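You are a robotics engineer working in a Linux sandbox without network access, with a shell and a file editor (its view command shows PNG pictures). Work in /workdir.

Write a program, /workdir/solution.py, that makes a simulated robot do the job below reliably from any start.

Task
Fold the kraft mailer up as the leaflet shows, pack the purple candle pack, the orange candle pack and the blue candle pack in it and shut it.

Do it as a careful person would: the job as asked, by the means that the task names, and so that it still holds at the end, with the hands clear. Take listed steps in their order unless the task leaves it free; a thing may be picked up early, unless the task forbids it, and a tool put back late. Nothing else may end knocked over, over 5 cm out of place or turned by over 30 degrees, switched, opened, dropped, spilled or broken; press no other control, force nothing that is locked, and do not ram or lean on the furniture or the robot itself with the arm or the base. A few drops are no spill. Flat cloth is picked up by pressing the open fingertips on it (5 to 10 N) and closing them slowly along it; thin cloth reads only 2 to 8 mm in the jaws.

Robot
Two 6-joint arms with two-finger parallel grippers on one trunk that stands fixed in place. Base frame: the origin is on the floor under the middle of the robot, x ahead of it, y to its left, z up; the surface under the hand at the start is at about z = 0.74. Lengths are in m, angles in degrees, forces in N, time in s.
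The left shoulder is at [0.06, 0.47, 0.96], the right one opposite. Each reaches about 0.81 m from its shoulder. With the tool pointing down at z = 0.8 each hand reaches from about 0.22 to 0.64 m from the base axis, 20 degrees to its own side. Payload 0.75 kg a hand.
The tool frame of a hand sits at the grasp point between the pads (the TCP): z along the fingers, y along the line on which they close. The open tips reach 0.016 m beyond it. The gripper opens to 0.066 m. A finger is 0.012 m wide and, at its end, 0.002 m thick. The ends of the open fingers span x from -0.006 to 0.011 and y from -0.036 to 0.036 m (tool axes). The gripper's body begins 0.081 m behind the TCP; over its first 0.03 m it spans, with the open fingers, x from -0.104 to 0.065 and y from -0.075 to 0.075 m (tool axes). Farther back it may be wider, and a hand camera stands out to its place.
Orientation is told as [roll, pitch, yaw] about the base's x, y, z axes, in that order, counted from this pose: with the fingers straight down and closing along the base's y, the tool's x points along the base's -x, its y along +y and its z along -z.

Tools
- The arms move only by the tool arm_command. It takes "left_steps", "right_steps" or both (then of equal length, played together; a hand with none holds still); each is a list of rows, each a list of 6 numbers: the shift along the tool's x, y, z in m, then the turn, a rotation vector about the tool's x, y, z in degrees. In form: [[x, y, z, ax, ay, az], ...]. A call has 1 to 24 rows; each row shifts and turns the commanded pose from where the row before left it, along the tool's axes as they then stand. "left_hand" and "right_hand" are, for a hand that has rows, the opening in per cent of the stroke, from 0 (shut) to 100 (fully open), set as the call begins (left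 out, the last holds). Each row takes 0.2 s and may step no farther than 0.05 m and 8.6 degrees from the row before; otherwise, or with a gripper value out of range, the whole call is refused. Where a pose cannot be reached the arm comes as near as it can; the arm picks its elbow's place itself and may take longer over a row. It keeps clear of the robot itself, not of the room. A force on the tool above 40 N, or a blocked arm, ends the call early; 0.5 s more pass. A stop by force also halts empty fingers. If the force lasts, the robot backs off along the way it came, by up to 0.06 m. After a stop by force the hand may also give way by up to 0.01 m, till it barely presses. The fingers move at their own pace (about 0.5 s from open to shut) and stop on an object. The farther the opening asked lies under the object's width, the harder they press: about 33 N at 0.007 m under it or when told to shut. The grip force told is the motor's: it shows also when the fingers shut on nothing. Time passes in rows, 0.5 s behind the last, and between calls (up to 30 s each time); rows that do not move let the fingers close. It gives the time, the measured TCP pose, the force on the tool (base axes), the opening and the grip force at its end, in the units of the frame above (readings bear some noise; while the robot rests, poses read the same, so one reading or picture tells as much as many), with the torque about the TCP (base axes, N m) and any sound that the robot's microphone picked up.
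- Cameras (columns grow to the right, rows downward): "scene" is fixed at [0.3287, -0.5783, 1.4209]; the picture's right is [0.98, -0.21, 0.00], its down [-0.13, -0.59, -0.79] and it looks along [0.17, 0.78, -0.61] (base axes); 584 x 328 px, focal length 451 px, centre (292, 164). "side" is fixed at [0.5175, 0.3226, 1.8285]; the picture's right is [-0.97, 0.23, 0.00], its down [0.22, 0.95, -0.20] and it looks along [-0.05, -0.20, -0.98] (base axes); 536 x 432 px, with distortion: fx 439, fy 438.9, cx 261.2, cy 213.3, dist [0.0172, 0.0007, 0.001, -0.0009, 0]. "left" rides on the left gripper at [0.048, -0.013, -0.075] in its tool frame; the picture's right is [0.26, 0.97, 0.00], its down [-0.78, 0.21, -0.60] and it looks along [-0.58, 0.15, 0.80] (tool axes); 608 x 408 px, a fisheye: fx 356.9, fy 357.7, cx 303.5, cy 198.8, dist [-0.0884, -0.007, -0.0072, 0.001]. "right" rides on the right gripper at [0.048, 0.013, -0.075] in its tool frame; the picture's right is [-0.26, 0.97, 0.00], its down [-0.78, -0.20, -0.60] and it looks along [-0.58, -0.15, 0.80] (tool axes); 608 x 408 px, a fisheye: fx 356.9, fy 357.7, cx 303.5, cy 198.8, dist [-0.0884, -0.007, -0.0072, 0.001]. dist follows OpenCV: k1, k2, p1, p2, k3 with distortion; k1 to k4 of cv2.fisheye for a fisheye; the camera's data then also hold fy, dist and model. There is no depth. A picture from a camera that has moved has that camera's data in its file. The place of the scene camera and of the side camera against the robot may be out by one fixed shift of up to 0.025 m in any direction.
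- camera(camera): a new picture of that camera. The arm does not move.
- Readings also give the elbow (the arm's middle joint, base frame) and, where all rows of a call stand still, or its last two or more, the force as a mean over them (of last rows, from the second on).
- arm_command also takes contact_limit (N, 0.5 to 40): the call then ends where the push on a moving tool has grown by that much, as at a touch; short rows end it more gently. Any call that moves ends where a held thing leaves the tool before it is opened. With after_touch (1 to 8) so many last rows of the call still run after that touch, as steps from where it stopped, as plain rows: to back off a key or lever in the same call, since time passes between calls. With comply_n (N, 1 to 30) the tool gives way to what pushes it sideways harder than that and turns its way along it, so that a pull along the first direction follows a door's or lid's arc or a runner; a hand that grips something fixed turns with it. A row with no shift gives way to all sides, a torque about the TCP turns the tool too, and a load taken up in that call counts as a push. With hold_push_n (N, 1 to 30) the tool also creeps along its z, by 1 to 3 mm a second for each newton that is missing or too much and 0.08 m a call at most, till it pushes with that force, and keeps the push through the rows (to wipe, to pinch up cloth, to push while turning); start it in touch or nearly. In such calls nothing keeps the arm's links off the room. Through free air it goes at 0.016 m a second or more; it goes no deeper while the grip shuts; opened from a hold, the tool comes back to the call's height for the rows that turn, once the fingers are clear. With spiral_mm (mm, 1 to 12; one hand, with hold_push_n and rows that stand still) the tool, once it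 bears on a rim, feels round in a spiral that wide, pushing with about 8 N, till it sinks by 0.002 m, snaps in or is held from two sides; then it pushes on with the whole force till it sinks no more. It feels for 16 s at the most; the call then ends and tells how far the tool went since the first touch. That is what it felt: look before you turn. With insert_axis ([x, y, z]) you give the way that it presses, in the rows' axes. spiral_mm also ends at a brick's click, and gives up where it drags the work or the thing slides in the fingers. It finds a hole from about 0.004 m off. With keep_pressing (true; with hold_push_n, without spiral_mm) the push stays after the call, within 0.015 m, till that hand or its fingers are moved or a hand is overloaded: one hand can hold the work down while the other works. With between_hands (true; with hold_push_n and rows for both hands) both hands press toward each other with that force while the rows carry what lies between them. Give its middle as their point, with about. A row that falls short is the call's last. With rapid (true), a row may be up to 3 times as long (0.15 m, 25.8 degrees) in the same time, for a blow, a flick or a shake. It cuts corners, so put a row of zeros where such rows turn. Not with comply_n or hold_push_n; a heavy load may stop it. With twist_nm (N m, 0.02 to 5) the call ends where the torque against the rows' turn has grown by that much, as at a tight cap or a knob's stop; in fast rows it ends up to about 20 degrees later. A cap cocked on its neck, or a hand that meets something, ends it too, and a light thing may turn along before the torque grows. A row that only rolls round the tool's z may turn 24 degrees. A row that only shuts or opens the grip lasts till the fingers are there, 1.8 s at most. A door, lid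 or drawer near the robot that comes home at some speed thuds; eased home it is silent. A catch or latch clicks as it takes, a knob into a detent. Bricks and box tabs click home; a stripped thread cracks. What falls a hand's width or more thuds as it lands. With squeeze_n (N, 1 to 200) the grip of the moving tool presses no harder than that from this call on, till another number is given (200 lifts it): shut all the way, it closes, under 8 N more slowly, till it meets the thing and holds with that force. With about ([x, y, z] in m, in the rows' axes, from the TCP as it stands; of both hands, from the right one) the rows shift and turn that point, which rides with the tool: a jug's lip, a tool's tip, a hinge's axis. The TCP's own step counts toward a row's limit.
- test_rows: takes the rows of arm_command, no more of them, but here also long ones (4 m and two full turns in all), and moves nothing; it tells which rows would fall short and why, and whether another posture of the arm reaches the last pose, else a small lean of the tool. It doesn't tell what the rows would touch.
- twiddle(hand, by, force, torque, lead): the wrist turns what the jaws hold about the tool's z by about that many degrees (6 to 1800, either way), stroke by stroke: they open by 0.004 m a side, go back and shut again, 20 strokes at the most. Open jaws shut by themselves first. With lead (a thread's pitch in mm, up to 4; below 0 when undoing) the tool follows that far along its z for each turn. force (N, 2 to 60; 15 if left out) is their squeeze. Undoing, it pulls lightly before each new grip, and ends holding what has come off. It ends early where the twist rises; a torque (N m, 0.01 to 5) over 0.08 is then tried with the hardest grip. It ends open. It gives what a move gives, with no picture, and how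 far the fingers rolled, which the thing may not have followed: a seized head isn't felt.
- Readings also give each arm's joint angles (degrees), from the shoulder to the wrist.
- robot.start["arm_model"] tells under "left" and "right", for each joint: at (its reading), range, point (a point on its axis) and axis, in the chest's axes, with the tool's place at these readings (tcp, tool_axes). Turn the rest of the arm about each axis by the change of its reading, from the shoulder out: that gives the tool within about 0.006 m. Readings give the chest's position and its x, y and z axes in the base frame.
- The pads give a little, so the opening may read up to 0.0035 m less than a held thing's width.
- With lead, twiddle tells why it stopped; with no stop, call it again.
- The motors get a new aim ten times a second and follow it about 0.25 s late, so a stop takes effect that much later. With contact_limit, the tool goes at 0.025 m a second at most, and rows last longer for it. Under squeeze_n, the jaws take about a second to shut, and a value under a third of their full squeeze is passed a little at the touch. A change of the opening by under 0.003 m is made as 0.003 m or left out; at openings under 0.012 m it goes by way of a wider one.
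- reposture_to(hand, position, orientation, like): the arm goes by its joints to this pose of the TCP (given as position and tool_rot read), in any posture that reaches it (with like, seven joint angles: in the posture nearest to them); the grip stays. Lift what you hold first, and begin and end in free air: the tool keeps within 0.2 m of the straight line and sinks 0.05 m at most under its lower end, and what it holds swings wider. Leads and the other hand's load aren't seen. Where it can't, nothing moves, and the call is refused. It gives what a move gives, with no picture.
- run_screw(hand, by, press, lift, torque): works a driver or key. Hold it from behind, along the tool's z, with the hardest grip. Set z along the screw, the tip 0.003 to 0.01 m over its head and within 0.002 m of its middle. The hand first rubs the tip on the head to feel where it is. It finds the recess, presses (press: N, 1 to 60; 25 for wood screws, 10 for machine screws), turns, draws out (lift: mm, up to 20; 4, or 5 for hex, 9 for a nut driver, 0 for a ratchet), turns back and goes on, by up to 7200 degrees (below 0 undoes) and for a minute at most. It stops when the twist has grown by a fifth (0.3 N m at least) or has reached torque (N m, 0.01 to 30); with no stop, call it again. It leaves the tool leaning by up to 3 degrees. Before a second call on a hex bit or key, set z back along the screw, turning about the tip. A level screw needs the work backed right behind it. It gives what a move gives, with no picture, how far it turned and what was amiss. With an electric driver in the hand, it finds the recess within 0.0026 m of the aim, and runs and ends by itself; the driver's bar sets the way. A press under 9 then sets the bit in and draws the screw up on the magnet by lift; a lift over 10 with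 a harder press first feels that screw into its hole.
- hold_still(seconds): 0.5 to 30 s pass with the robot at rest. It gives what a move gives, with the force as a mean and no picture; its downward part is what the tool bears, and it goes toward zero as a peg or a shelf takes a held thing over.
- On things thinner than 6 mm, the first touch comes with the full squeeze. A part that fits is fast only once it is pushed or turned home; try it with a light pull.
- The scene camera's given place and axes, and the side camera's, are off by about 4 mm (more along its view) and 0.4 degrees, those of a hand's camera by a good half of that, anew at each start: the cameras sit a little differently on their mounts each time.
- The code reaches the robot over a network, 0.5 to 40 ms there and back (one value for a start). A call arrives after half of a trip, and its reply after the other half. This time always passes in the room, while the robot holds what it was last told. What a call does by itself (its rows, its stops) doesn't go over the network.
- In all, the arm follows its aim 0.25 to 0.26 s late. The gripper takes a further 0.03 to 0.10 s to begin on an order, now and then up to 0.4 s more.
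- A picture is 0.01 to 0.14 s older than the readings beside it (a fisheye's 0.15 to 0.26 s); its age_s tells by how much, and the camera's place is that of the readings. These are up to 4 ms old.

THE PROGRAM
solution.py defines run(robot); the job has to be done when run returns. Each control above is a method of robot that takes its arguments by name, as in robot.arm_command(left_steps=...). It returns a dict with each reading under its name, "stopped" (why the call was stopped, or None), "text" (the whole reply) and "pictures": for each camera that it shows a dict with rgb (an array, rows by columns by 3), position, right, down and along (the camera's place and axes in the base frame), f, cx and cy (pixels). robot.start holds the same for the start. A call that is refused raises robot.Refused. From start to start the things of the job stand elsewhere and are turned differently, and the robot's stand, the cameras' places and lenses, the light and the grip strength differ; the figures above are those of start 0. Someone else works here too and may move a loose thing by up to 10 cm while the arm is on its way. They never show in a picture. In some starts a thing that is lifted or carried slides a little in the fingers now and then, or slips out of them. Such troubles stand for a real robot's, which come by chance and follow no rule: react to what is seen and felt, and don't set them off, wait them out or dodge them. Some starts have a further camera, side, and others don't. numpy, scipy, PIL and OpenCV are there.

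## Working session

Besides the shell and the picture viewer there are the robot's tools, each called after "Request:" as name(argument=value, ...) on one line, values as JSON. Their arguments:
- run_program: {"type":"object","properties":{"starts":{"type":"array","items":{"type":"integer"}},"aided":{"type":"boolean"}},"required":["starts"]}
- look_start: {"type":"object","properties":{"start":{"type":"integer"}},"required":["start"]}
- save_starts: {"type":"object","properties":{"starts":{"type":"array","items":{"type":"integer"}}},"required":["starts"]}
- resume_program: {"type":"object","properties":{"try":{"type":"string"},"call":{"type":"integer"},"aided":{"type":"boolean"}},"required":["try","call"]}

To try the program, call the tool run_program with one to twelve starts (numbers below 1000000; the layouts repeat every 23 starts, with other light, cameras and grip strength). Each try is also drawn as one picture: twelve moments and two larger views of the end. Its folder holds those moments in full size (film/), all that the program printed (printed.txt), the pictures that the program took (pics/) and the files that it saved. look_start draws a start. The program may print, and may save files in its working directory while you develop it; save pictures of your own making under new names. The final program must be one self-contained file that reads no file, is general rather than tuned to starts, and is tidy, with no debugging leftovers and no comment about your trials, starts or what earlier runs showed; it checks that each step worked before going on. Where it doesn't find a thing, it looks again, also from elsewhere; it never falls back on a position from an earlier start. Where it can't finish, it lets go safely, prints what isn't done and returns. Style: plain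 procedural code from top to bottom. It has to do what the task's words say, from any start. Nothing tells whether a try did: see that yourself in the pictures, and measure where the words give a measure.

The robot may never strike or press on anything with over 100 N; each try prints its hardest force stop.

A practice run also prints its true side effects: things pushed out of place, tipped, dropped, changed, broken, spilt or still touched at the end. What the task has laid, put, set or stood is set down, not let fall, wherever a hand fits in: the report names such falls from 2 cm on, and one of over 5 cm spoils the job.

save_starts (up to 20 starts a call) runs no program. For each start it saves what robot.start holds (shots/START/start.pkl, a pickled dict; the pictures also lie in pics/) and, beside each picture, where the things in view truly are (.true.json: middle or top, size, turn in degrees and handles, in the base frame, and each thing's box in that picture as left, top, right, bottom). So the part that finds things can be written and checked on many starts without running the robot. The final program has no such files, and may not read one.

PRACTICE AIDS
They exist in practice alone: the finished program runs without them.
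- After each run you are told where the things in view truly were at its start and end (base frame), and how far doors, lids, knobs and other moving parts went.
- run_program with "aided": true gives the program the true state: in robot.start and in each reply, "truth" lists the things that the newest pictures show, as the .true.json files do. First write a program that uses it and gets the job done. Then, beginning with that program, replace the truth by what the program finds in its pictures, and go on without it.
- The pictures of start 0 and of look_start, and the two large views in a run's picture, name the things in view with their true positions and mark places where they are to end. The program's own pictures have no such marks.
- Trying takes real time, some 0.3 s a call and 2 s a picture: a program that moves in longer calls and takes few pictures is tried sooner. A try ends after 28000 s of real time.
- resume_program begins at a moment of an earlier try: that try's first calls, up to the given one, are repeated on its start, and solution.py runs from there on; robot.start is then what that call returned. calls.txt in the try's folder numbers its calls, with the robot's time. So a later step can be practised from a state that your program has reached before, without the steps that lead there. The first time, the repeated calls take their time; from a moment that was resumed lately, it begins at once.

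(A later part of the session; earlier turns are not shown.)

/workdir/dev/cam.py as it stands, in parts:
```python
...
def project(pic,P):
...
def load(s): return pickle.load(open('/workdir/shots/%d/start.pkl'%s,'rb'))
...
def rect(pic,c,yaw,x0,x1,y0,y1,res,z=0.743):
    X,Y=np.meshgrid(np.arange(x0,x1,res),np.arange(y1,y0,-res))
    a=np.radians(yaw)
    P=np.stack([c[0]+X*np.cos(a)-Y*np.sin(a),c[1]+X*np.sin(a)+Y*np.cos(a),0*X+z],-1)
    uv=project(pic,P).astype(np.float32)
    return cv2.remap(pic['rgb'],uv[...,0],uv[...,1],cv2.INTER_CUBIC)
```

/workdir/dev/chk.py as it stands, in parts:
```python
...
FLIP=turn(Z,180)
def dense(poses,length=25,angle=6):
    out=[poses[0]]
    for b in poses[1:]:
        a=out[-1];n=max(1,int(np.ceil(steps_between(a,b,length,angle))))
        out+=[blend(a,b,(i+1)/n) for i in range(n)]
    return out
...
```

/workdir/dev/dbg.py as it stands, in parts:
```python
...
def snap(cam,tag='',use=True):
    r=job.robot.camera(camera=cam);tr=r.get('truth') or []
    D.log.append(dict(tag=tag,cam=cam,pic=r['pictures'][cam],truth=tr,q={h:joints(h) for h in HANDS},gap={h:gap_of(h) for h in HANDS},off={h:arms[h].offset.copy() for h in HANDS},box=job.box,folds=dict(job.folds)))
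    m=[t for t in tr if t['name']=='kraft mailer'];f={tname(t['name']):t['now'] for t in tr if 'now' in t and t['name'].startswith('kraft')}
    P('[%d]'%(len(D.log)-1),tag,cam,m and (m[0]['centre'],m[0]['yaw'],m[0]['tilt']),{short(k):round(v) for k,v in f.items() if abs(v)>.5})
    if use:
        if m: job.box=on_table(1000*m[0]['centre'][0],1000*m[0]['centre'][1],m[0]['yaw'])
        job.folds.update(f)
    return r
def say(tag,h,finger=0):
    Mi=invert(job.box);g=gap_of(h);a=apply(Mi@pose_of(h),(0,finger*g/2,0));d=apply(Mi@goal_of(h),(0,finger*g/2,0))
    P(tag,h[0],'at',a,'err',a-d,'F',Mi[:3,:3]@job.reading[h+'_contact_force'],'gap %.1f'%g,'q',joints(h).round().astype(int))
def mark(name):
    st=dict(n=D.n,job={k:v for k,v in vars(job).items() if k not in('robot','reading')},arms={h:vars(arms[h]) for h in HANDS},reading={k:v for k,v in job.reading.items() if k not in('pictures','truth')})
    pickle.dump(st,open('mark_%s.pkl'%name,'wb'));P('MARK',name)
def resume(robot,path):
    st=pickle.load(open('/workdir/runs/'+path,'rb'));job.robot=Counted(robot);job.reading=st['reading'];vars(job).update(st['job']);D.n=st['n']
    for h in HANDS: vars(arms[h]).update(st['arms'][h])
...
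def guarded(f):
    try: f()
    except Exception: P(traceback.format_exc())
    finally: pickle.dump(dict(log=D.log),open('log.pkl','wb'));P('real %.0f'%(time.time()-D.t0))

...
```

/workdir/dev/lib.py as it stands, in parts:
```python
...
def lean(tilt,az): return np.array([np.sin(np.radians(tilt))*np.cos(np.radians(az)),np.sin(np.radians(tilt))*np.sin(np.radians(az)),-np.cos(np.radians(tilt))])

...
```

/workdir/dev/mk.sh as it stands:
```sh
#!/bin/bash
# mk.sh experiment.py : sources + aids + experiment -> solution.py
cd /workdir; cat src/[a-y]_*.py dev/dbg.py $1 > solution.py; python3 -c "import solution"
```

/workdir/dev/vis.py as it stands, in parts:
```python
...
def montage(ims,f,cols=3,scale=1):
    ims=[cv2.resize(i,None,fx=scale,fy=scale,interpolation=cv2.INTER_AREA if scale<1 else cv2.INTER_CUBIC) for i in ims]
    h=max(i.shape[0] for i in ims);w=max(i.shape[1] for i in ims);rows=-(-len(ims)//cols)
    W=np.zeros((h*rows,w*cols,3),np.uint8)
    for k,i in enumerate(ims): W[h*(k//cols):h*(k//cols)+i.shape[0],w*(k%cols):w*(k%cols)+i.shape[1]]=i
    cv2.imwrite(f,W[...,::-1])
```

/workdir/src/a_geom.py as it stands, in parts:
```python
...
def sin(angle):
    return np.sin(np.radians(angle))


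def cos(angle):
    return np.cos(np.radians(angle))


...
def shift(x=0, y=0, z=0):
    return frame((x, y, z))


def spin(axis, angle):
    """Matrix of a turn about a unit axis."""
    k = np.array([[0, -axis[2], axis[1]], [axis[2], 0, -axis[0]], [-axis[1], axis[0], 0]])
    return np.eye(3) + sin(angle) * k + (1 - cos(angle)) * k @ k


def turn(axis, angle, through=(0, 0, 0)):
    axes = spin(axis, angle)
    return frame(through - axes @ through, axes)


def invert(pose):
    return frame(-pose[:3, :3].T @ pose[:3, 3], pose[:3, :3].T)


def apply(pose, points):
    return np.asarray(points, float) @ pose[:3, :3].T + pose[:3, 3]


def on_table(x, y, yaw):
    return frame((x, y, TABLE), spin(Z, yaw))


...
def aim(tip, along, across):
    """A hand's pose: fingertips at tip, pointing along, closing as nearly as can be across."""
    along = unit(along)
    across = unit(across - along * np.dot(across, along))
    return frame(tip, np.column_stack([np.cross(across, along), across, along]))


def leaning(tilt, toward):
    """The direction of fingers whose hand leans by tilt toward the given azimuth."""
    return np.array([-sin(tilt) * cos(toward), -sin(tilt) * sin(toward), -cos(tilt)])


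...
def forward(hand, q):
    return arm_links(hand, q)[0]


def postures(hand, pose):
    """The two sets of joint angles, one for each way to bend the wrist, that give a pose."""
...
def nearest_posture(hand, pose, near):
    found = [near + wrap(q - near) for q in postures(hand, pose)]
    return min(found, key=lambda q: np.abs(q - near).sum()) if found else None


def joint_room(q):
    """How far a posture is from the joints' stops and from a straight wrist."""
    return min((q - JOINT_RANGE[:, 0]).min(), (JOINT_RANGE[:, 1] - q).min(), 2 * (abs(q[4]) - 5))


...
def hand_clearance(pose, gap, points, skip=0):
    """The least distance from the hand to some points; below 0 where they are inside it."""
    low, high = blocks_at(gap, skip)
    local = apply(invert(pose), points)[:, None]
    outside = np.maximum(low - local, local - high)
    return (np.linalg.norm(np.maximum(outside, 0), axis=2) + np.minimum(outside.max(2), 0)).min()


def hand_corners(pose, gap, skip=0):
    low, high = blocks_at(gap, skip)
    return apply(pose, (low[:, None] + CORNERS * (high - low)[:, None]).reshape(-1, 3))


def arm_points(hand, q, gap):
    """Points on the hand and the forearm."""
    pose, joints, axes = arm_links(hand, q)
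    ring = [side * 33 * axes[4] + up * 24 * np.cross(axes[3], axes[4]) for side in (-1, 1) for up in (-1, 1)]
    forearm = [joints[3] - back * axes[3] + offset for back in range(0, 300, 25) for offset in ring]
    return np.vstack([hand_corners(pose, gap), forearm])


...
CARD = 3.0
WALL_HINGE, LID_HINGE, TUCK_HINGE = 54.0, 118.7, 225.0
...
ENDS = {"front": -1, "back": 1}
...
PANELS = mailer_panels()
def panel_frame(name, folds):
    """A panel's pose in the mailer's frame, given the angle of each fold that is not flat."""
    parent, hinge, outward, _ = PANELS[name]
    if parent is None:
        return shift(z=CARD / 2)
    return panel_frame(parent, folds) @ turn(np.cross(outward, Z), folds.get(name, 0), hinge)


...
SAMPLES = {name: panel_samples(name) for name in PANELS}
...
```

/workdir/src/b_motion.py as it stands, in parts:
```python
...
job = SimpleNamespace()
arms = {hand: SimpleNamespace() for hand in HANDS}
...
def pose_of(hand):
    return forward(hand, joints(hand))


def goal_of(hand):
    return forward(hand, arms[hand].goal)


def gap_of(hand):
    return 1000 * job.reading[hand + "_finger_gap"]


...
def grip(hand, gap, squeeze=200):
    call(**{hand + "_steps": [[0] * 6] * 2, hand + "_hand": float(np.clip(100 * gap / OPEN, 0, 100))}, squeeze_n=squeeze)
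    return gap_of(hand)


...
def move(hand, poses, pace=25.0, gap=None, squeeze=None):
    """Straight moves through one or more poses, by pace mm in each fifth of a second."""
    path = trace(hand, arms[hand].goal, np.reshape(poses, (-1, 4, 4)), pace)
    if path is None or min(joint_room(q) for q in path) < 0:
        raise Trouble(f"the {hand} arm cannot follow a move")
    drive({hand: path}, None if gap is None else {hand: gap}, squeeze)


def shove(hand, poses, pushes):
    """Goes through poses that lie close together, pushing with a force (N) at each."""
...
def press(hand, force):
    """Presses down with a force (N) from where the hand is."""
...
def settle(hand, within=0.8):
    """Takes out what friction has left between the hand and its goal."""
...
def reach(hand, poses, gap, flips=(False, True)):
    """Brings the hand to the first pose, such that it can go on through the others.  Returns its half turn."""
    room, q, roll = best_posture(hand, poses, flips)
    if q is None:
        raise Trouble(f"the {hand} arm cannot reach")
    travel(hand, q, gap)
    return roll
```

Request:
resume_program(try="026_start3", call=41, aided=true)

```text
start 3: the program ran to its end; ended at 146 s after 87 calls; force stops 0; side effects: mailer is still touched; picture: runs/031_start3/film.png
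truly, at the start (base frame, m): kraft mailer middle [0.362, 0.038, 0.741], turned -51.0 degrees; candle pack middle [0.321, -0.263, 0.787], turned -179.0 degrees; kraft mailer inside top [0.365, 0.041, 0.743], turned -51.0 degrees; candle pack middle [0.322, -0.327, 0.787], turned -179.0 degrees; candle pack middle [0.324, -0.391, 0.787], turned -179.0 degrees; kraft mailer front wall middle [0.295, -0.016, 0.741], turned to 0.0 degrees (shut 90.0, open 0.0); order rack middle [0.322, -0.327, 0.756], turned -179.0 degrees; kraft mailer left front ear middle [0.218, 0.08, 0.741], turned to -0.0 degrees (shut 90.0, open 0.0); kraft mailer right front ear middle [0.374, -0.112, 0.741], turned to -0.0 degrees (shut 90.0, open 0.0); kraft mailer left outer wall middle [0.277, 0.144, 0.741], turned to -0.0 degrees (shut 90.0, open 0.0); red t-shirt middle [0.67, -0.457, 0.767], its own corners (two of the hem, then the upper outer ends) [[0.644, -0.534, 0.745], [0.567, -0.38, 0.745], [0.695, -0.393, 0.745], [0.683, -0.478, 0.745]], the middle of its top edge [0.697, -0.39, 0.746], 19% lying open; kraft mailer right outer wall middle [0.448, -0.067, 0.741], turned to -0.0 degrees (shut 90.0, open 0.0); kraft mailer back wall middle [0.43, 0.093, 0.741], turned to -0.0 degrees (shut 90.0, open 0.0); kraft mailer left wall top middle [0.254, 0.171, 0.741], turned to -0.0 degrees (shut 90.0, open 0.0); plastic tray middle [0.65, -0.47, 0.758], turned -90.0 degrees; kraft mailer left back ear middle [0.35, 0.188, 0.741], turned to 0.0 degrees (shut 90.0, open 0.0)
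truly, at the end (base frame, m): kraft mailer middle [0.374, 0.262, 0.741], turned -74.0 degrees; candle pack middle [0.321, -0.263, 0.787], turned -179.0 degrees; kraft mailer inside top [0.378, 0.263, 0.743], turned -74.0 degrees; candle pack middle [0.322, -0.327, 0.787], turned -179.0 degrees; candle pack middle [0.324, -0.391, 0.787], turned -179.0 degrees; kraft mailer right outer wall middle [0.411, 0.131, 0.742], turned to 0.0 degrees (shut 90.0, open 0.0); kraft mailer left inner wall middle [0.317, 0.461, 0.745], turned to 6.1 degrees (shut 90.0, open 0.0); kraft mailer right front ear middle [0.326, 0.119, 0.742], turned to 0.2 degrees (shut 90.0, open 0.0); kraft mailer left wall top middle [0.327, 0.427, 0.742], turned to -0.5 degrees (shut 90.0, open 0.0); kraft mailer right wall top middle [0.421, 0.096, 0.742], turned to -0.0 degrees (shut 90.0, open 0.0); kraft mailer left outer wall middle [0.337, 0.392, 0.742], turned to 0.0 degrees (shut 90.0, open 0.0); kraft mailer right back ear middle [0.489, 0.166, 0.742], turned to 0.0 degrees (shut 90.0, open 0.0); kraft mailer front wall middle [0.291, 0.238, 0.742], turned to 0.0 degrees (shut 90.0, open 0.0); kraft mailer right inner wall middle [0.43, 0.062, 0.742], turned to -0.0 degrees (shut 90.0, open 0.0); kraft mailer left front ear middle [0.258, 0.357, 0.742], turned to 0.0 degrees (shut 90.0, open 0.0); kraft mailer left back ear middle [0.422, 0.404, 0.742], turned to 0.1 degrees (shut 90.0, open 0.0)
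truly, parts that move: kraft mailer front wall turns from 90 (shut) to 0 (open) degrees: 0 at the start, 0 to 0 on the way, 0 at the end; kraft mailer left front ear turns from 90 (shut) to 0 (open) degrees: -0 at the start, -0 to -0 on the way, 0 at the end; kraft mailer right front ear turns from 90 (shut) to 0 (open) degrees: -0 at the start, -0 to 0.2 on the way, 0.2 at the end; kraft mailer left outer wall turns from 90 (shut) to 0 (open) degrees: -0 at the start, -0 to 11.6 on the way, 0 at the end; kraft mailer right outer wall turns from 90 (shut) to 0 (open) degrees: -0 at the start, -0 to -0 on the way, 0 at the end; kraft mailer back wall turns from 90 (shut) to 0 (open) degrees: -0 at the start, -0 to -0 on the way, 0 at the end; kraft mailer left wall top turns from 90 (shut) to 0 (open) degrees: -0 at the start, -1.1 to 14.9 on the way, -0.5 at the end; kraft mailer left back ear turns from 90 (shut) to 0 (open) degrees: 0 at the start, 0 to 0.1 on the way, 0.1 at the end
```

```bash
cd /workdir && cat runs/031_start3/out.txt | cut -c1-150
```

```text
#45 t61 pin r at [ 81.2 -16.4   6.9] err [-3.8 -1.4  4.9] F [ 6.1 -7.9 27.5] gap 0.0 q [ 61  66  48  26  25 -36]
#45 t61 ---- 55 14 10
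#51 t69 down l at [-246.1   -2.    -0.2] err [ 0.2 -2.   0.7] F [ 1.1 -3.9  7. ] gap 29.7 q [ 44  35 135 -57  60  80]
#52 t71 in l at [-235.2    1.    -0.3] err [-5.6  1.   1.1] F [-22.4   4.1   0.2] gap 31.0 q [ 42  34 137 -60  59  80]
#53 t71 [0] in left ([0.373, 0.261, 0.741], -74.0, 0) {}
#54 t73 arc 10 l at [-233.9   -0.8   12.8] err [ 0.2 -0.8  2.2] F [-11.8   3.8  -5.6] gap 30.7 q [ 42  32 137 -58  61  78]
#55 t73 [1] arc 10 left ([0.374, 0.261, 0.741], -74.0, 0) {'Lin': 5, 'Lto': 5}
#56 t75 arc 40 l at [-221.5   -1.    40.4] err [-1.2 -1.   0.2] F [-11.7   3.6  -0.7] gap 30.4 q [ 39  25 139 -58  62  73]
#57 t75 [2] arc 40 left ([0.374, 0.261, 0.741], -74.0, 0) {'Lin': 23, 'Lto': 14}
#60 t77 [3] off left ([0.374, 0.261, 0.741], -74.0, 0) {'Lin': 6}
#64 t82 [4]  left ([0.374, 0.261, 0.741], -74.0, 0) {'Lin': 6}
#64 t82 ---- 55 8 4
#71 t91 down l at [-246.3   -1.1   -0.4] err [-0.2 -1.1  0.4] F [ 2.1 -3.7  8.6] gap 29.4 q [ 44  35 134 -57  60  79]
#72 t93 in l at [-226.9   -5.4    0.7] err [ 8.4 -5.4  1.7] F [-3.7  2.5 -0.5] gap 30.0 q [ 40  35 136 -59  60  79]
#73 t93 [5] in left ([0.374, 0.261, 0.741], -74.0, 0) {'Lin': 6, 'Lou': 1}
#74 t95 arc 10 l at [-220.5   -3.9   11.9] err [ 5.5 -3.9  2.3] F [-1.8  2.9 -7.8] gap 30.0 q [ 39  32 137 -60  60  78]
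#75 t95 [6] arc 10 left ([0.374, 0.261, 0.741], -74.0, 0) {'Lin': 8, 'Lto': 2, 'Lou': 4}
#76 t96 arc 40 l at [-211.7   -3.7   35.5] err [ 2.3 -3.7  0.3] F [-2.3  3.7 -7.5] gap 30.0 q [ 37  26 139 -60  62  74]
#77 t96 [7] arc 40 left ([0.374, 0.261, 0.741], -74.0, 0) {'Lin': 13, 'Lto': 6, 'Lou': 11}
#80 t99 [8] off left ([0.374, 0.261, 0.741], -74.0, 0) {'Lin': 7}
#84 t104 [9]  left ([0.374, 0.261, 0.741], -74.0, 0) {'Lin': 6}
#84 t104 ---- 30 9 4
#93 t114 down l at [-247.9    1.    -1.3] err [-1.7  1.  -0.3] F [1.  2.4 5.1] gap 29.7 q [ 29  20 142 -53  37  61]
#94 t115 in l at [-230.9   -6.6   -1. ] err [ 4.9 -6.6  0.3] F [-10.1   5.3  -2.1] gap 31.0 q [ 25  20 143 -55  37  60]
#95 t115 [10] in left ([0.374, 0.261, 0.741], -74.0, 0) {'Lin': 7}
#96 t117 arc 10 l at [-224.2   -4.6   11.8] err [ 5.3 -4.6  1.6] F [-2.7  3.6 -7.1] gap 30.0 q [ 24  17 143 -54  39  57]
#97 t117 [11] arc 10 left ([0.374, 0.261, 0.741], -74.0, 0) {'Lin': 10, 'Lto': 3, 'Lou': 4}
#98 t119 arc 40 l at [-213.5   -4.6   37.5] err [ 3.4 -4.6  0. ] F [-3.4  5.1 -5.9] gap 30.4 q [ 21  11 144 -50  41  48]
#99 t119 [12] arc 40 left ([0.374, 0.261, 0.741], -74.0, 0) {'Lin': 16, 'Lto': 9, 'Lou': 12}
#102 t122 [13] off left ([0.373, 0.261, 0.741], -74.0, 0) {'Lin': 6}
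#106 t126 [14]  left ([0.373, 0.261, 0.741], -74.0, 0) {'Lin': 6}
#106 t126 ---- 10 9 4
#115 t135 down l at [-246.7   -1.5   -1.9] err [-0.4 -1.5 -0.9] F [-1.4 -2.7  5.5] gap 30.0 q [ 12  15 143 -26  23  20]
#116 t137 in l at [-234.4   -3.2   -1.9] err [ 1.7 -3.2 -0.7] F [-13.    0.4   5.6] gap 31.7 q [  9  15 143 -27  23  17]
#117 t137 [15] in left ([0.373, 0.262, 0.741], -74.0, 0) {'Lin': 4, 'Lto': -1}
#118 t139 arc 10 l at [-232.7   -2.2   11.7] err [ 0.5 -2.2  1.1] F [-7.7 -1.4 -5.4] gap 31.0 q [  9  12 143 -23  26  13]
#119 t139 [16] arc 10 left ([0.374, 0.261, 0.741], -74.0, 0) {'Lin': 12, 'Lto': 4}
#120 t140 arc 40 l at [-219.6   -2.3   38.9] err [-0.1 -2.3 -0.6] F [-5.5 -0.6 -4.7] gap 30.7 q [  6   6 143 -19  31   6]
#121 t140 [17] arc 40 left ([0.374, 0.261, 0.741], -74.0, 0) {'Lin': 26, 'Lto': 15, 'Lou': 1}
#124 t143 [18] off left ([0.374, 0.261, 0.741], -74.0, 0) {'Lin': 8}
#128 t146 [19]  left ([0.374, 0.262, 0.741], -74.0, 0) {'Lin': 6}
#128 t146 real 186
```

```bash
cd /workdir && python3 - <<'E'
import sys;sys.path.insert(0,'dev')
from cam import *
from vis import montage
ims=[]
for s,c in((0,'side'),(0,'scene'),(3,'side'),(3,'scene'),(8,'scene'),(12,'side')):
    p=load(s)['pictures'][c];im=p['rgb'].copy();print(s,c,np.round(p['position'],2))
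    im=np.clip((im/255.)**.6*255,0,255).astype(np.uint8)
    for (x,z),col in(((.19,.83),(255,0,0)),((.16,.83),(0,255,0)),((.19,.80),(0,0,255)),((.22,.74),(255,255,0))):
        for u in project(p,[(x,y,z) for y in np.arange(-.5,.55,.04)]):
            if abs(u).max()<2000: cv2.circle(im,(int(u[0]),int(u[1])),1,col,-1)
    ims.append(im)
montage(ims,'m1.png',3,.9)
E
```

```text
0 side [0.52 0.32 1.83]
0 scene [ 0.33 -0.58  1.42]
3 side [0.32 0.05 1.81]
3 scene [-0.19 -1.1   2.05]
8 scene [0.09 0.77 1.42]
12 side [ 0.43 -0.31  1.76]
```

View /workdir/m1.png

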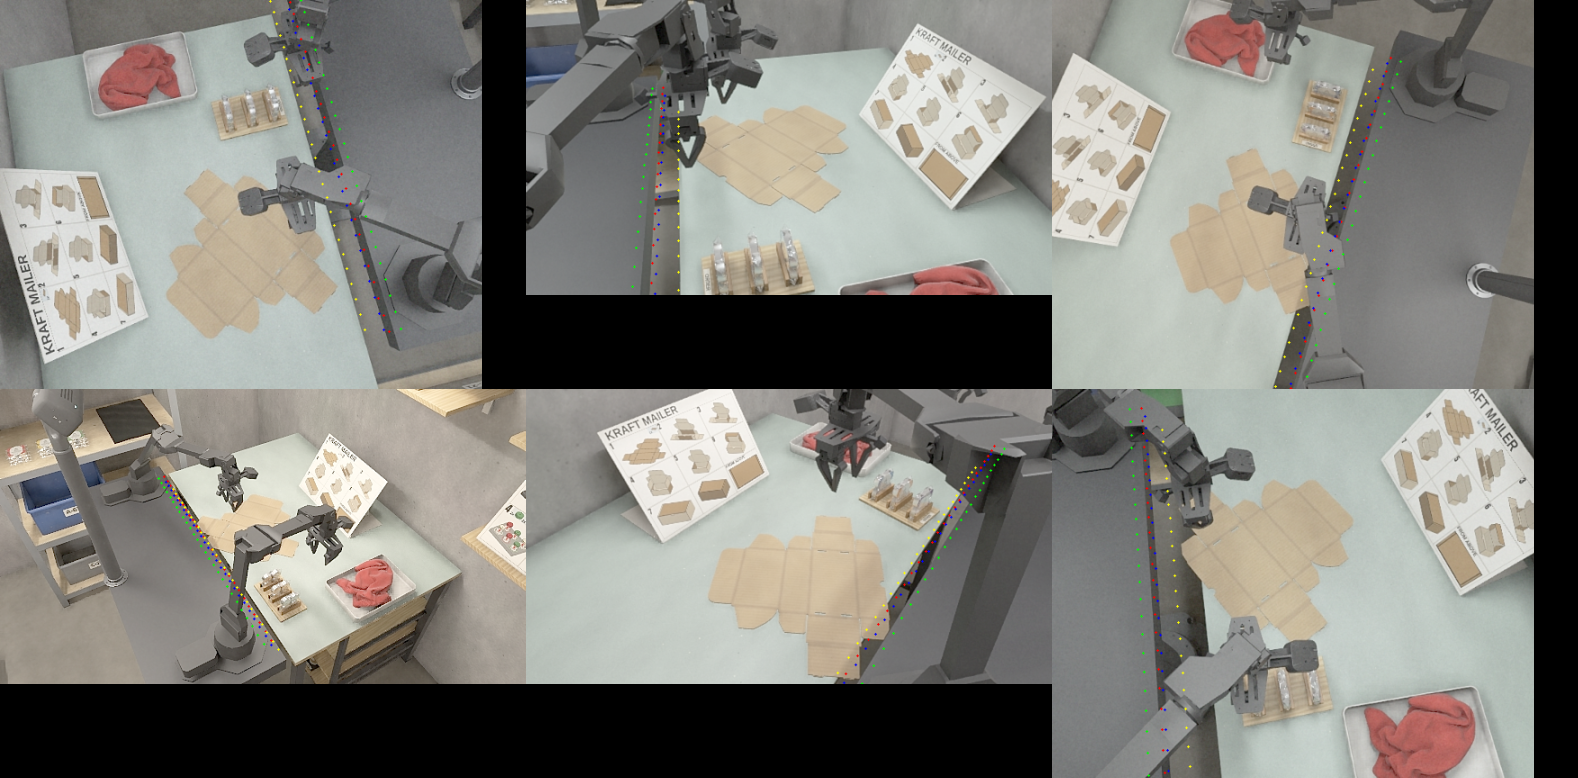

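```bash
cd /workdir && cat > dev/ev.py <<'E'
"""offline evaluation of planned moves"""
from chk import *
import itertools
def tip(place,tilt,az,roll=0):
    """roll 0: closing direction in the vertical plane"""
    return aim(place,leaning(tilt,az),spin(Z,az)@np.array([-cos(tilt),0,sin(tilt)]))@turn(Z,roll)
def arm_ev(hand,box,poses,gap=0,oth=None):
    best=None
    P=dense([box@p for p in poses],30,10)
    for q in postures(hand,P[0]):
        qs=[q]
        for p in P[1:]:
            q=nearest_posture(hand,p,q)
            if q is None: break
            qs.append(q)
        else:
            jr=min(joint_room(q) for q in qs);pts=[arm_points(hand,q,gap) for q in qs]
            slab=min(np.maximum(p[:,0]-182,p[:,2]-832).min() for p in pts)
            o=99
            if oth is not None:
                T=cKDTree(oth);o=min(min(T.query(p)[0].min()-10,hand_clearance(forward(hand,q),gap,oth)) for p,q in zip(pts,qs))
            r=(min(jr,slab,o),jr,slab,o,qs)
            if best is None or r[0]>best[0]: best=r
    return best or (-99,-99,0,0,None)
def card_ev(steps):
    """steps: (pose,gap,folds,touched panels)"""
    worst=(99,'');tab=99
    for pose,gap,folds,touch in steps:
        for n in PANELS:
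            d=hand_clearance(pose,gap,apply(panel_frame(n,folds),SAMPLES[n]),30 if n in touch else 0)
            if n in touch: d+=6
            if d<worst[0]: worst=(d,n)
        tab=min(tab,hand_corners(pose,gap,40)[:,2].min())
    return worst[0],worst[1],tab
def on(name,folds,p): return apply(panel_frame(name,folds),p)
E
cat > dev/s1.py <<'E'
from ev import *
ST=[(420,255,-105),(400,255,-105),(420,250,-95),(410,260,-115),(380,240,-88)]
g=aim((-132,172,0),(sin(76),-cos(76),0),Z)
sched=((0,45),(15,50),(30,45),(50,35),(70,20),(100,5),(118,0),(132,0),(144,0))
sw=[panel_frame('left wing',{'back':a,'left wing':b})@g for a,b in sched]
for s in ST:
    B=on_table(*s);print(s,'swing',[np.round(arm_ev('left',B,[p@f for p in sw],5)[1:3]) for f in(np.eye(4),FLIP)])
# R2: right hand presses the back wall
print('R2')
for x in(60,85):
  for t0,a0,t1,a1 in((50,20,45,0),(45,30,45,0),(55,10,48,-10),(50,0,50,-10)):
    for roll in(0,90,180,270):
        steps=[]
        for th in(138,155,173):
            k=(th-138)/35;f={'back':th}
            steps.append((tip(on('back',f,(x,54+52,-1.5)),t0+(t1-t0)*k,a0+(a1-a0)*k,roll),0,f,('back',)))
        c=card_ev(steps)
        if c[0]>2 and c[2]>5: print(x,(t0,a0,t1,a1),roll,np.round(c[0]),c[1],round(c[2]),[round(arm_ev('right',on_table(*s),[p[0] for p in steps])[0]) for s in ST])
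print('pin for front wall')
for (x,y) in((88,28),(95,32),(115,30),(135,35)):
  for t,az in itertools.product((42,48,54),(-20,-10,0,10)):
    for roll in(0,90,180,270):
        p=tip((x,y,3),t,az,roll);c=card_ev([(p,0,{'back':87,'front':th},('base','right outer')) for th in(90,120,140,155,170)]);c2=card_ev([(p,0,{'back':87,'front':th},('base','right outer')) for th in(90,125)])
        a=[round(arm_ev('right',on_table(*s),[p,shift(z=20)@p])[0]) for s in ST]
        if c2[0]>5 and c[2]>5 and max(a[:4])>2: print((x,y),t,az,roll,round(c[0]),c[1],round(c2[0]),round(c[2]),a)
E
cd dev && time python3 s1.py
```

```text
(420, 255, -105) swing [array([-99,   0]), array([-99,   0])]
(400, 255, -105) swing [array([-99,   0]), array([-99,   0])]
(420, 250, -95) swing [array([-99,   0]), array([-99,   0])]
(410, 260, -115) swing [array([-99,   0]), array([-99,   0])]
(380, 240, -88) swing [array([14., 58.]), array([13., 37.])]
R2
60 (50, 20, 45, 0) 0 3.0 lid 19 [-99, -99, -99, -5, -99]
60 (50, 20, 45, 0) 90 2.0 base 8 [-99, -99, -99, -5, -99]
60 (50, 20, 45, 0) 270 3.0 base 25 [-99, -99, -99, -6, -99]
60 (45, 30, 45, 0) 0 3.0 lid 19 [-99, -99, -99, -99, -99]
60 (45, 30, 45, 0) 90 2.0 base 8 [-99, -99, -99, -99, -99]
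60 (45, 30, 45, 0) 270 3.0 base 25 [-99, -99, -99, -99, -99]
pin for front wall
(88, 28) 42 -10 90 -1 right front ear 6 10 [0, 3, -5, 3, 1]
(88, 28) 48 -10 180 -4 right front ear 5 7 [3, 5, -1, 4, 3]
(95, 32) 42 -10 180 -1 right front ear 6 19 [2, 5, -3, 4, 2]
(95, 32) 48 -10 180 -1 right front ear 5 7 [4, 7, 0, 6, 4]
(115, 30) 42 -20 0 5 right front ear 5 19 [7, 10, 5, 8, 9]
(115, 30) 42 -20 90 6 right front ear 7 10 [8, 10, 5, 8, 9]
(115, 30) 42 -20 180 0 right front ear 9 19 [7, 9, 5, 8, 9]
(115, 30) 42 -20 270 6 right front ear 8 21 [7, 9, 5, 8, 9]
(115, 30) 42 -10 180 5 right front ear 9 19 [7, 10, 3, 9, 7]
(115, 30) 42 -10 270 6 right back ear 6 21 [7, 9, 3, 9, 7]
(115, 30) 48 -20 0 5 right front ear 5 7 [9, 8, 7, 9, 10]
(115, 30) 48 -20 180 0 right front ear 5 7 [9, 8, 7, 9, 10]
(115, 30) 48 -20 270 5 right front ear 12 14 [9, 9, 7, 9, 10]
(115, 30) 48 -10 180 5 right front ear 5 7 [9, 6, 5, 10, 8]
(115, 30) 48 -10 270 7 right back ear 7 14 [9, 7, 5, 10, 8]
(135, 35) 42 -20 90 8 right top 8 10 [8, 13, 9, 12, 12]
(135, 35) 42 -20 180 9 right back ear 9 19 [11, 13, 9, 12, 12]
(135, 35) 42 -10 180 6 right back ear 6 19 [11, 13, 7, 13, 10]
(135, 35) 48 -20 0 5 right inner 5 7 [2, 1, 10, 13, 12]
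(135, 35) 48 -20 180 5 right inner 5 7 [2, 2, 10, 13, 13]
(135, 35) 48 -20 270 9 right back ear 9 14 [3, 2, 10, 13, 12]
(135, 35) 48 -10 180 8 right back ear 8 7 [6, 1, 8, 4, 11]
(135, 35) 48 -10 270 5 right back ear 5 14 [7, 2, 8, 4, 10]
real	0m14.549s
user	0m13.672s
sys	0m1.040s
```

```bash
cd /workdir && python3 - <<'E'
import sys;sys.path.insert(0,'dev')
from cam import *
from vis import montage
ims=[]
for s in range(23):
    P=load(s)['pictures'];p=P.get('side') or P['scene']
    im=rect(p,(0,0),0,.12,.95,-.35,.75,.004,.74).copy()
    for x in(.22,.26,.30,.70,.76): im[::4,int((x-.12)/.004)]=(255,0,0)
    for y in(0,.55,.6): im[int((.75-y)/.004),::4]=(0,0,255)
    cv2.putText(im,str(s)+('' if 'side' in P else ' ns'),(5,20),0,.6,(255,255,0),2);ims.append(im)
montage(ims,'m1.png',8,1)
E
```

```text
(no output)
```

View /workdir/m1.png

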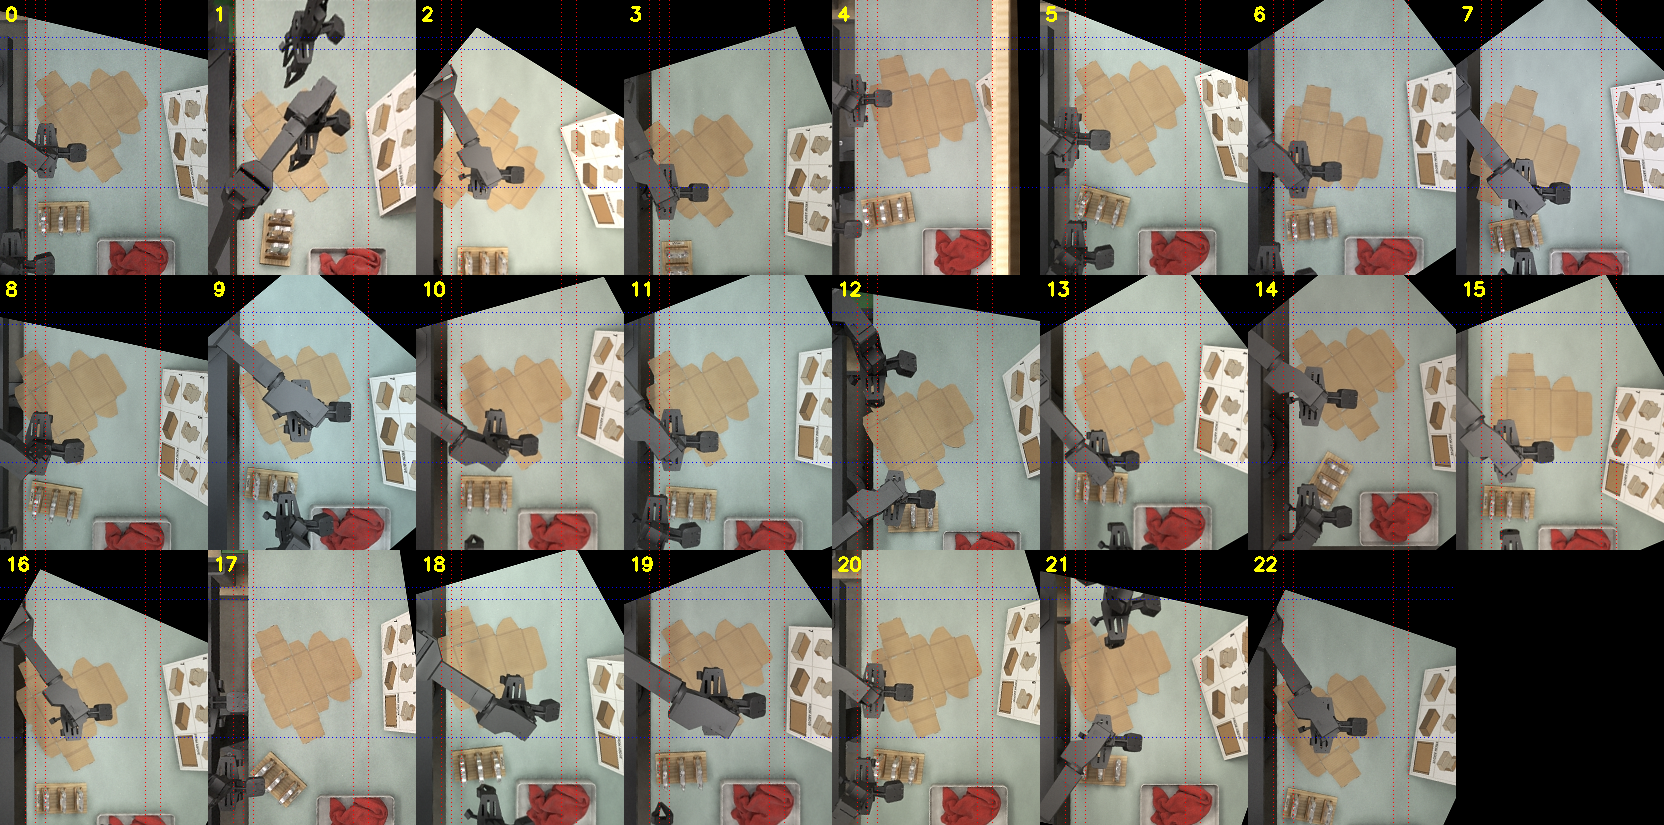

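```bash
cd /workdir/dev && cat > s2.py <<'E'
from ev import *
ST=[(x,y,a) for a in(-85,-95,-105) for x,y in((360,245),(380,245),(400,245))]
print(ST)
sched=((0,45),(15,50),(30,45),(50,35),(70,20),(100,5),(118,0),(132,0),(144,0))
for G in(76,84):
  g=aim((-132,172,0),(sin(G),-cos(G),0),Z)
  sw=[panel_frame('left wing',{'back':a,'left wing':b})@g for a,b in sched]
  print('swing',G,[round(max(arm_ev('left',on_table(*s),[p@f for p in sw],5)[0] for f in(np.eye(4),FLIP))) for s in ST],[round(hand_corners(sw[-1]@f,5,40)[:,2].min()) for f in(np.eye(4),FLIP)])
print('R2')
for x in(88,):
  for t0,a0,t1,a1 in((50,20,45,0),(50,10,48,-10),(50,0,50,-10),(45,10,45,-15)):
    for roll in(0,90,180,270):
        steps=[]
        for th in(138,155,173):
            k=(th-138)/35;f={'back':th}
            steps.append((tip(on('back',f,(x,54+52,-1.5)),t0+(t1-t0)*k,a0+(a1-a0)*k,roll),0,f,('back','right back ear','base','lid','right outer')))
        c=card_ev(steps)
        if c[0]>2 and c[2]>5: print(x,(t0,a0,t1,a1),roll,np.round(c[0]),c[1],round(c[2]),[round(arm_ev('right',on_table(*s),[p[0] for p in steps])[0]) for s in ST])
print('front push')
pinp=tip((110,30,3),44,-15,270)
for x in(0,-30):
  for t0,t1,az in((15,20,-90),(15,30,-90),(25,30,-120),(35,35,-140),(25,30,-60)):
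    for roll in(0,90,180,270):
        steps=[]
        for th in(15,50,90,130,172):
            k=(th-15)/157;f={'front':th,'back':87}
            p=on('front',f,(x,-119,-1.5))-8*Z if th<60 else on('front',f,(x,-108,-1.5))
            steps.append((tip(p,t0+(t1-t0)*k,az,roll),0,f,('front','base')))
        c=card_ev(steps)
        R=[]
        for s in ST:
            B=on_table(*s);q=arm_ev('right',B,[pinp])[4]
            R.append(round(arm_ev('left',B,[p[0] for p in steps],0,arm_points('right',q[0],0))[0]) if q else -99)
        if c[0]>2 and c[2]>5 and max(R)>5: print(x,(t0,t1,az),roll,np.round(c[0]),c[1],round(c[2]),R)
print([round(arm_ev('right',on_table(*s),[pinp])[0]) for s in ST])
E
time python3 s2.py
```

```text
[(360, 245, -85), (380, 245, -85), (400, 245, -85), (360, 245, -95), (380, 245, -95), (400, 245, -95), (360, 245, -105), (380, 245, -105), (400, 245, -105)]
swing 76 [19, 17, 13, 12, 7, 1, 1, -99, -99] [6, 12]
swing 84 [23, 22, 19, 18, 14, 10, 10, 5, -3] [-4, 4]
R2
88 (50, 20, 45, 0) 0 5.0 right wing 19 [-99, -99, -99, 2, -4, -99, 10, 7, 4]
88 (50, 20, 45, 0) 90 6.0 right wing 8 [-99, -99, -99, 2, -3, -99, 10, 8, 4]
88 (50, 20, 45, 0) 180 3.0 right wing 19 [-99, -99, -99, 3, -2, -99, 11, 8, 5]
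88 (50, 20, 45, 0) 270 6.0 right wing 25 [-99, -99, -99, 2, -3, -99, 10, 8, 4]
88 (50, 10, 48, -10) 0 4.0 right wing 13 [-3, -99, -99, 8, 5, 1, 2, 5, 9]
88 (50, 10, 48, -10) 180 2.0 right wing 13 [-2, -99, -99, 9, 6, 2, 2, 5, 9]
88 (50, 10, 48, -10) 270 5.0 right wing 21 [-3, -99, -99, 8, 5, 1, 3, 6, 9]
88 (50, 0, 50, -10) 0 3.0 right wing 9 [5, 1, -5, 11, 9, 6, -5, -2, 3]
88 (50, 0, 50, -10) 270 3.0 right wing 17 [5, 1, -5, 11, 9, 7, -4, -1, 4]
88 (45, 10, 45, -15) 0 4.0 right wing 19 [-8, -99, -99, 7, 3, -2, 12, 10, 7]
88 (45, 10, 45, -15) 90 3.0 right wing 8 [-5, -99, -99, 7, 4, -1, -31, -23, -16]
88 (45, 10, 45, -15) 270 5.0 right wing 25 [-7, -99, -99, 7, 4, -2, 12, 10, 8]
front push
0 (15, 20, -90) 180 20.0 lid 41 [-16, -16, 3, -16, -16, 3, -16, -13, 7]
0 (15, 30, -90) 180 26.0 front 35 [-16, -16, 3, -16, -16, 3, -16, -13, 7]
0 (15, 30, -90) 270 22.0 lid 36 [-15, -5, 14, -15, -5, 14, -15, -4, 14]
0 (35, 35, -140) 180 6.0 left wing 31 [-32, -24, -4, -28, -13, -3, -24, -4, 9]
-30 (15, 20, -90) 0 20.0 lid 41 [-16, -16, 1, -16, -15, 5, -16, -7, 10]
-30 (15, 20, -90) 180 20.0 lid 41 [-16, -16, 0, -16, -14, 6, -16, -5, 10]
-30 (15, 30, -90) 0 26.0 front 35 [-16, -16, 1, -16, -15, 5, -16, -7, 9]
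-30 (15, 30, -90) 180 26.0 front 35 [-16, -16, 0, -16, -14, 6, -16, -5, 8]
-30 (15, 30, -90) 270 22.0 lid 36 [-15, -8, 12, -15, -3, 14, -15, 4, 9]
-30 (35, 35, -140) 90 16.0 front 27 [-58, -43, -23, -41, -21, -16, -23, -6, 6]
-30 (35, 35, -140) 180 6.0 left wing 31 [-35, -27, -7, -27, -11, -1, -16, -3, 16]
-30 (35, 35, -140) 270 16.0 front 31 [-34, -23, -6, -23, -16, 4, -20, -4, 8]
[7, 5, 1, 12, 10, 8, 10, 13, 11]
real	0m10.070s
user	0m10.062s
sys	0m0.172s
```

```bash
cd /workdir && cat > dev/ops3.py <<'E'

def tip_pose(place, tilt, toward, roll=0, normal=None):
    """Pose in the mailer's frame of shut fingers that lean by tilt toward an azimuth.  At roll 0 they close in the
    plane in which they lean.  With a normal, they touch a face at place."""
    pose = aim(place, leaning(tilt, toward), spin(Z, toward) @ (-cos(tilt), 0, sin(tilt))) @ turn(Z, roll)
    if normal is not None:
        pose[:3, 3] += normal * (np.abs(normal @ pose[:3, :2]) @ (5, 2))
    return pose

def in_room(poses):
    return [job.box @ pose for pose in poses]

def pin(hand, x, y, tilt, toward, roll, force=25):
    spot = tip_pose((x, y, CARD), tilt, toward, roll, Z)
    poses = in_room([shift(z=12) @ spot @ shift(z=-40), shift(z=12) @ spot, shift(z=-1) @ spot])
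    reach(hand, poses, 0, (False,))
    move(hand, poses[1:], 12)
    press(hand, force);say('pin', hand)

def withdraw(hand, distance=60, up=0, pace=25):
    arms[hand].push = np.zeros(3)
    raised = shift(z=up) @ goal_of(hand)
    move(hand, [raised, raised @ shift(z=-distance)], pace)

def unpin(hand, distance=60):
    withdraw(hand, distance, 12)

def park(hand):
    place = {'left': (300, 480, 1000), 'right': (300, -250, 1000)}[hand]
    reach(hand, [aim(place, -Z, Y)], gap_of(hand), (False,))

def rest_of(bend):
    return 0.55 * (bend - 10)

WING_HOLD = aim((-132, 172, 0), (sin(78), -cos(78), 0), Z)

def wing_pose(back, wing, box=None):
    return (job.box if box is None else box) @ panel_frame('left wing', {'back': back, 'left wing': wing}) @ WING_HOLD

def take_wing(later):
    e = job.folds['left wing']
    at = wing_pose(0, e)
    at = turn(job.box[:3, 1], 40 - e, at[:3, 3]) @ at
    roll = reach('left', [at @ shift(z=-40), at, wing_pose(0, 48)] + later, 26)
    move('left', at @ roll, 12)
    P('wing gap', grip('left', 0))
    move('left', wing_pose(0, 48) @ roll, 20)
    return roll

def carry(box, roll):
    move('left', wing_pose(0, 48, box) @ roll, 20)
    job.box = box

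def drop_wing(roll):
    at = wing_pose(0, job.folds['left wing'] + 5)
    move('left', turn(job.box[:3, 1], 35 - job.folds['left wing'], at[:3, 3]) @ at @ roll, 20)
    grip('left', 26)
    withdraw('left', 50)

def finger_pose(place, outward, tilt, gap, toward=None):
    along, up = -sin(tilt) * outward - cos(tilt) * Z, -cos(tilt) * outward + sin(tilt) * Z
    return job.box @ aim(place + up * gap / 2, along, up)

def raise_edge(hand, hinge, outward, radius, top, tilt, push, gap=16):
    hinge = np.array(hinge, float)
    ray = lambda a: cos(a) * outward + sin(a) * Z
    S = lambda r, a, z=0: finger_pose(hinge + r * ray(a) + z * Z, outward, tilt, gap)
    roll = reach(hand, [S(radius + 7, 0, 30), S(radius + 7, 0), S(radius, top / 2), S(radius, top)], gap)
    fb = -1 if roll[1, 1] > 0 else 1
    move(hand, S(radius + 7, 0, 8) @ roll, 12);settle(hand)
    move(hand, S(radius + 7, 0, -1) @ roll, 5);press(hand, 8);say('down', hand, fb)
    R = job.box[:3, :3];dn = arms[hand].push
    shove(hand, [S(radius + r, 0, -1) @ roll for r in np.linspace(7,-5,7)[1:]], [dn - R @ outward * (push-dn[2]*.6) * k for k in (.4, .6, .8, 1, 1, 1)]);say('in', hand, fb)
    radius=(apply(invert(job.box)@pose_of(hand),(0,fb*gap/2,0))-hinge)@outward
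    angles = [b for b in (0, .5, 1, 2, 4, 7, 10, 14, 18, 23, 28, 34, 40, 46, 52, 58, 64, 70) if b <= top]
    shove(hand, [S(radius, b) @ roll for b in angles], [-R @ ray(b) * push+dn*max(0,.6-.6*b) for b in angles])
    say('arc', hand, fb);snap(hand, 'arc', False)
    shove(hand, [S(radius+r, top*k) @ roll for r,k in((0,.8),(0,.6),(2,.5),(8,.4),(14,.4))], [-R @ ray(top*.6) * push*k for k in(.8,.6,.3,0,0)])
    move(hand, S(radius + 20, top *.4, 40) @ roll)

def wall_face(name, angle, x, r):
    pose = panel_frame(name, {name: angle})
    return apply(pose, (x, ENDS[name] * (WALL_HINGE + r), -CARD / 2)), -pose[:3, 2]

def fold_back_wall(station, bend=168):
    sched = ((15, 50), (30, 45), (50, 35), (70, 20), (95, 8), (112, 0), (128, 0), (142, 0))
    roll = take_wing([wing_pose(0, 48, station)] + [wing_pose(a, b, station) for a, b in sched])
    carry(station, roll)
    swing = [wing_pose(a, b) @ roll for a, b in sched]
    pin('right', 80, -20, 44, -15, 270, 18)
    move('left', swing[:6], 20);snap('side', '112', False)
    unpin('right', 110)
    move('left', swing[6:], 20);snap('side', '142');say('swung', 'left')
    mark('swung')
    def presser(angle):
        place, normal = wall_face('back', angle, 86, 52)
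        return job.box @ tip_pose(place, 50, np.interp(angle, (138, 168), (5, -10)), 270, normal)
    now = job.folds['back']
    poses = [shift(z=25) @ presser(now) @ shift(z=-40), shift(z=25) @ presser(now), presser(now), presser(bend)]
    reach('right', poses, 0, (False,))
    move('right', poses[1:3], 12)
    shove('right', [presser(now + 1), presser(now + 2), presser(now + 3)], [-4 * Z, -8 * Z, -10 * Z]);say('R2', 'right')
    grip('left', 36);withdraw('left', 40);snap('side', 'handed', False)
    angles = np.linspace(now + 3, bend, 7)
    shove('right', [presser(a) for a in angles], [-10 * Z] * 7);say('R2 down', 'right');snap('side', 'down', False);snap('left', 'down', False)
    shove('right', [presser(a) for a in angles[::-1]], [-f * Z for f in np.linspace(10, 8, 7)]);say('R2 up', 'right');snap('left', 'up', False)
    move('left', swing[-1], 12);P('gap', grip('left', 0))
    withdraw('right', 110, 25)
    move('left', [wing_pose(a, b) @ roll for a, b in ((120, 5), (100, 12), (rest_of(bend), 15))], 20);snap('side', 'back', False)
    grip('left', 30);withdraw('left', 50);snap('side', 'released')

def fold_front_wall(bend=168, x=22):
    pin('right', 110, 30, 44, -15, 270);snap('side', 'pinned')
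    def pusher(angle):
        place, normal = wall_face('front', angle, x, 56)
        if angle < 70:
            place, normal = wall_face('front', angle, x, 65)[0] + (0, 2, -8), -Y
        return job.box @ tip_pose(place, np.interp(angle, (30, 168), (10, 28)), -90, 270, normal)
    force = lambda a, k: -job.box[:3, :3] @ wall_face('front', a, x, 56)[1] * k * 0.11
    now = job.folds['front']
    angles = np.linspace(now, bend, 18)
    out = shift(*(-14 * job.box[:3, 1])) @ pusher(now)
    reach('left', [shift(z=40) @ out, out] + [pusher(a) for a in angles[::4]], 0, (False,))
    move('left', [out, pusher(now)], 10)
    shove('left', [pusher(a) for a in angles[:9]], [force(a, a - max(now, rest_of(a))) for a in angles[:9]]);say('mid', 'left');snap('side', 'mid', False)
    shove('left', [pusher(a) for a in angles[9:]], [force(a, a - max(now, rest_of(a))) for a in angles[9:]]);say('down', 'left');snap('side', 'down', False);snap('left', 'down', False)
    angles = np.linspace(bend, 75, 12)
    shove('left', [pusher(a) for a in angles], [force(a, max(0, a - rest_of(bend))) for a in angles])
    withdraw('left', 60, 20);snap('side', 'released')
E
cat > dev/e8.py <<'E'

def run(robot):
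    resume(robot,'026_start3/mark_a.pkl');guarded(go)
def go():
    S0=on_table(392,235,-60);S1=on_table(388,245,-95)
    roll=take_wing([wing_pose(0,48,S0)]);carry(S0,roll);drop_wing(roll);snap('side','S0')
    pin('left',85,25,25,140,90)
    snap('side','pinned')
    raise_edge('right',(85,-54,0),-Y,65,58,28,13);unpin('left');snap('side','front')
    park('right')
    mark('front')
    fold_back_wall(S1);mark('back')
    if getattr(D,'dry',0): job.folds.update(back=87,front=27)
    fold_front_wall();mark('walls')
E
python3 - <<'E'
s=open('/workdir/dev/dbg.py').read()
s=s.replace("        job.folds.update(f)\n","        job.folds.update(f)\n        if getattr(D,'dry',0) and tag=='142': job.folds['back']=138\n")
open('/workdir/dev/dbg.py','w').write(s)
E
dev/mk.sh "dev/ops3.py dev/e8.py" && python3 dev/dry.py | cut -c1-170 | grep -v '\] .* \[\] {}'| tail -28
```

```text
#45 t60 wing gap 0.0
#56 t76 pin l at [85.  25.   4.1] err [0. 0. 0.] F [-0.3  0.2 -5. ] gap 0.0 q [-26  41  92 -35  45 -81]
#63 t84 down r at [  85. -126.   -1.] err [-0.  0. -0.] F [ 0.1  1.6 -0.5] gap 16.0 q [ 71  58  59 -26  44 -33]
#64 t85 in r at [  85. -114.   -1.] err [0. 0. 0.] F [ 0.1  1.6 -0.5] gap 16.0 q [ 70  60  55 -25  46 -36]
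#65 t89 arc r at [ 85.  -85.8  50.9] err [0. 0. 0.] F [ 0.1  1.6 -0.5] gap 16.0 q [ 68  61  41 -20  56 -44]
#71 t97 MARK front
#72 t98 reposture left
#76 t104 wing gap 0.0
#83 t115 pin r at [ 80.  -20.    5.5] err [-0.  0.  0.] F [-0.8  1.3 -0.5] gap 0.0 q [ 63  62  57  15  18 -19]
#88 t124 swung l at [-132.   -39.    74.1] err [0. 0. 0.] F [-0.4 -0.  -5. ] gap 0.0 q [ 24  43 125 110 -87  42]
#88 t124 MARK swung
#91 t129 R2 r at [86.  17.1 38.6] err [-0.  0.  0.] F [-0.8  1.3 -0.5] gap 0.0 q [ 54  63  50  52  33 -71]
#95 t133 R2 down r at [86.   4.3 18. ] err [-0.  0.  0.] F [-0.8  1.3 -0.5] gap 0.0 q [ 59  61  61  52  16 -61]
#98 t135 R2 up r at [86.  17.1 38.6] err [-0.  0.  0.] F [-0.8  1.3 -0.5] gap 0.0 q [ 54  63  50  52  33 -71]
#101 t137 gap 0.0
#107 t144 MARK back
#112 t151 pin r at [110.   30.    5.5] err [-0.  0.  0.] F [-0.8  1.3 -0.5] gap 0.0 q [ 57  61  60  29  18 -37]
#114 t153 reposture left
#118 t162 mid l at [ 22.  -56.9  57.8] err [ 0. -0. -0.] F [-0.4 -0.  -5. ] gap 0.0 q [-49  13 129  28  28 -68]
#120 t164 down l at [22.   0.2 16. ] err [-0. -0. -0.] F [-0.4 -0.  -5. ] gap 0.0 q [ -46   24  126   66   20 -103]
#125 t168 MARK walls
#125 t168 real 4
```

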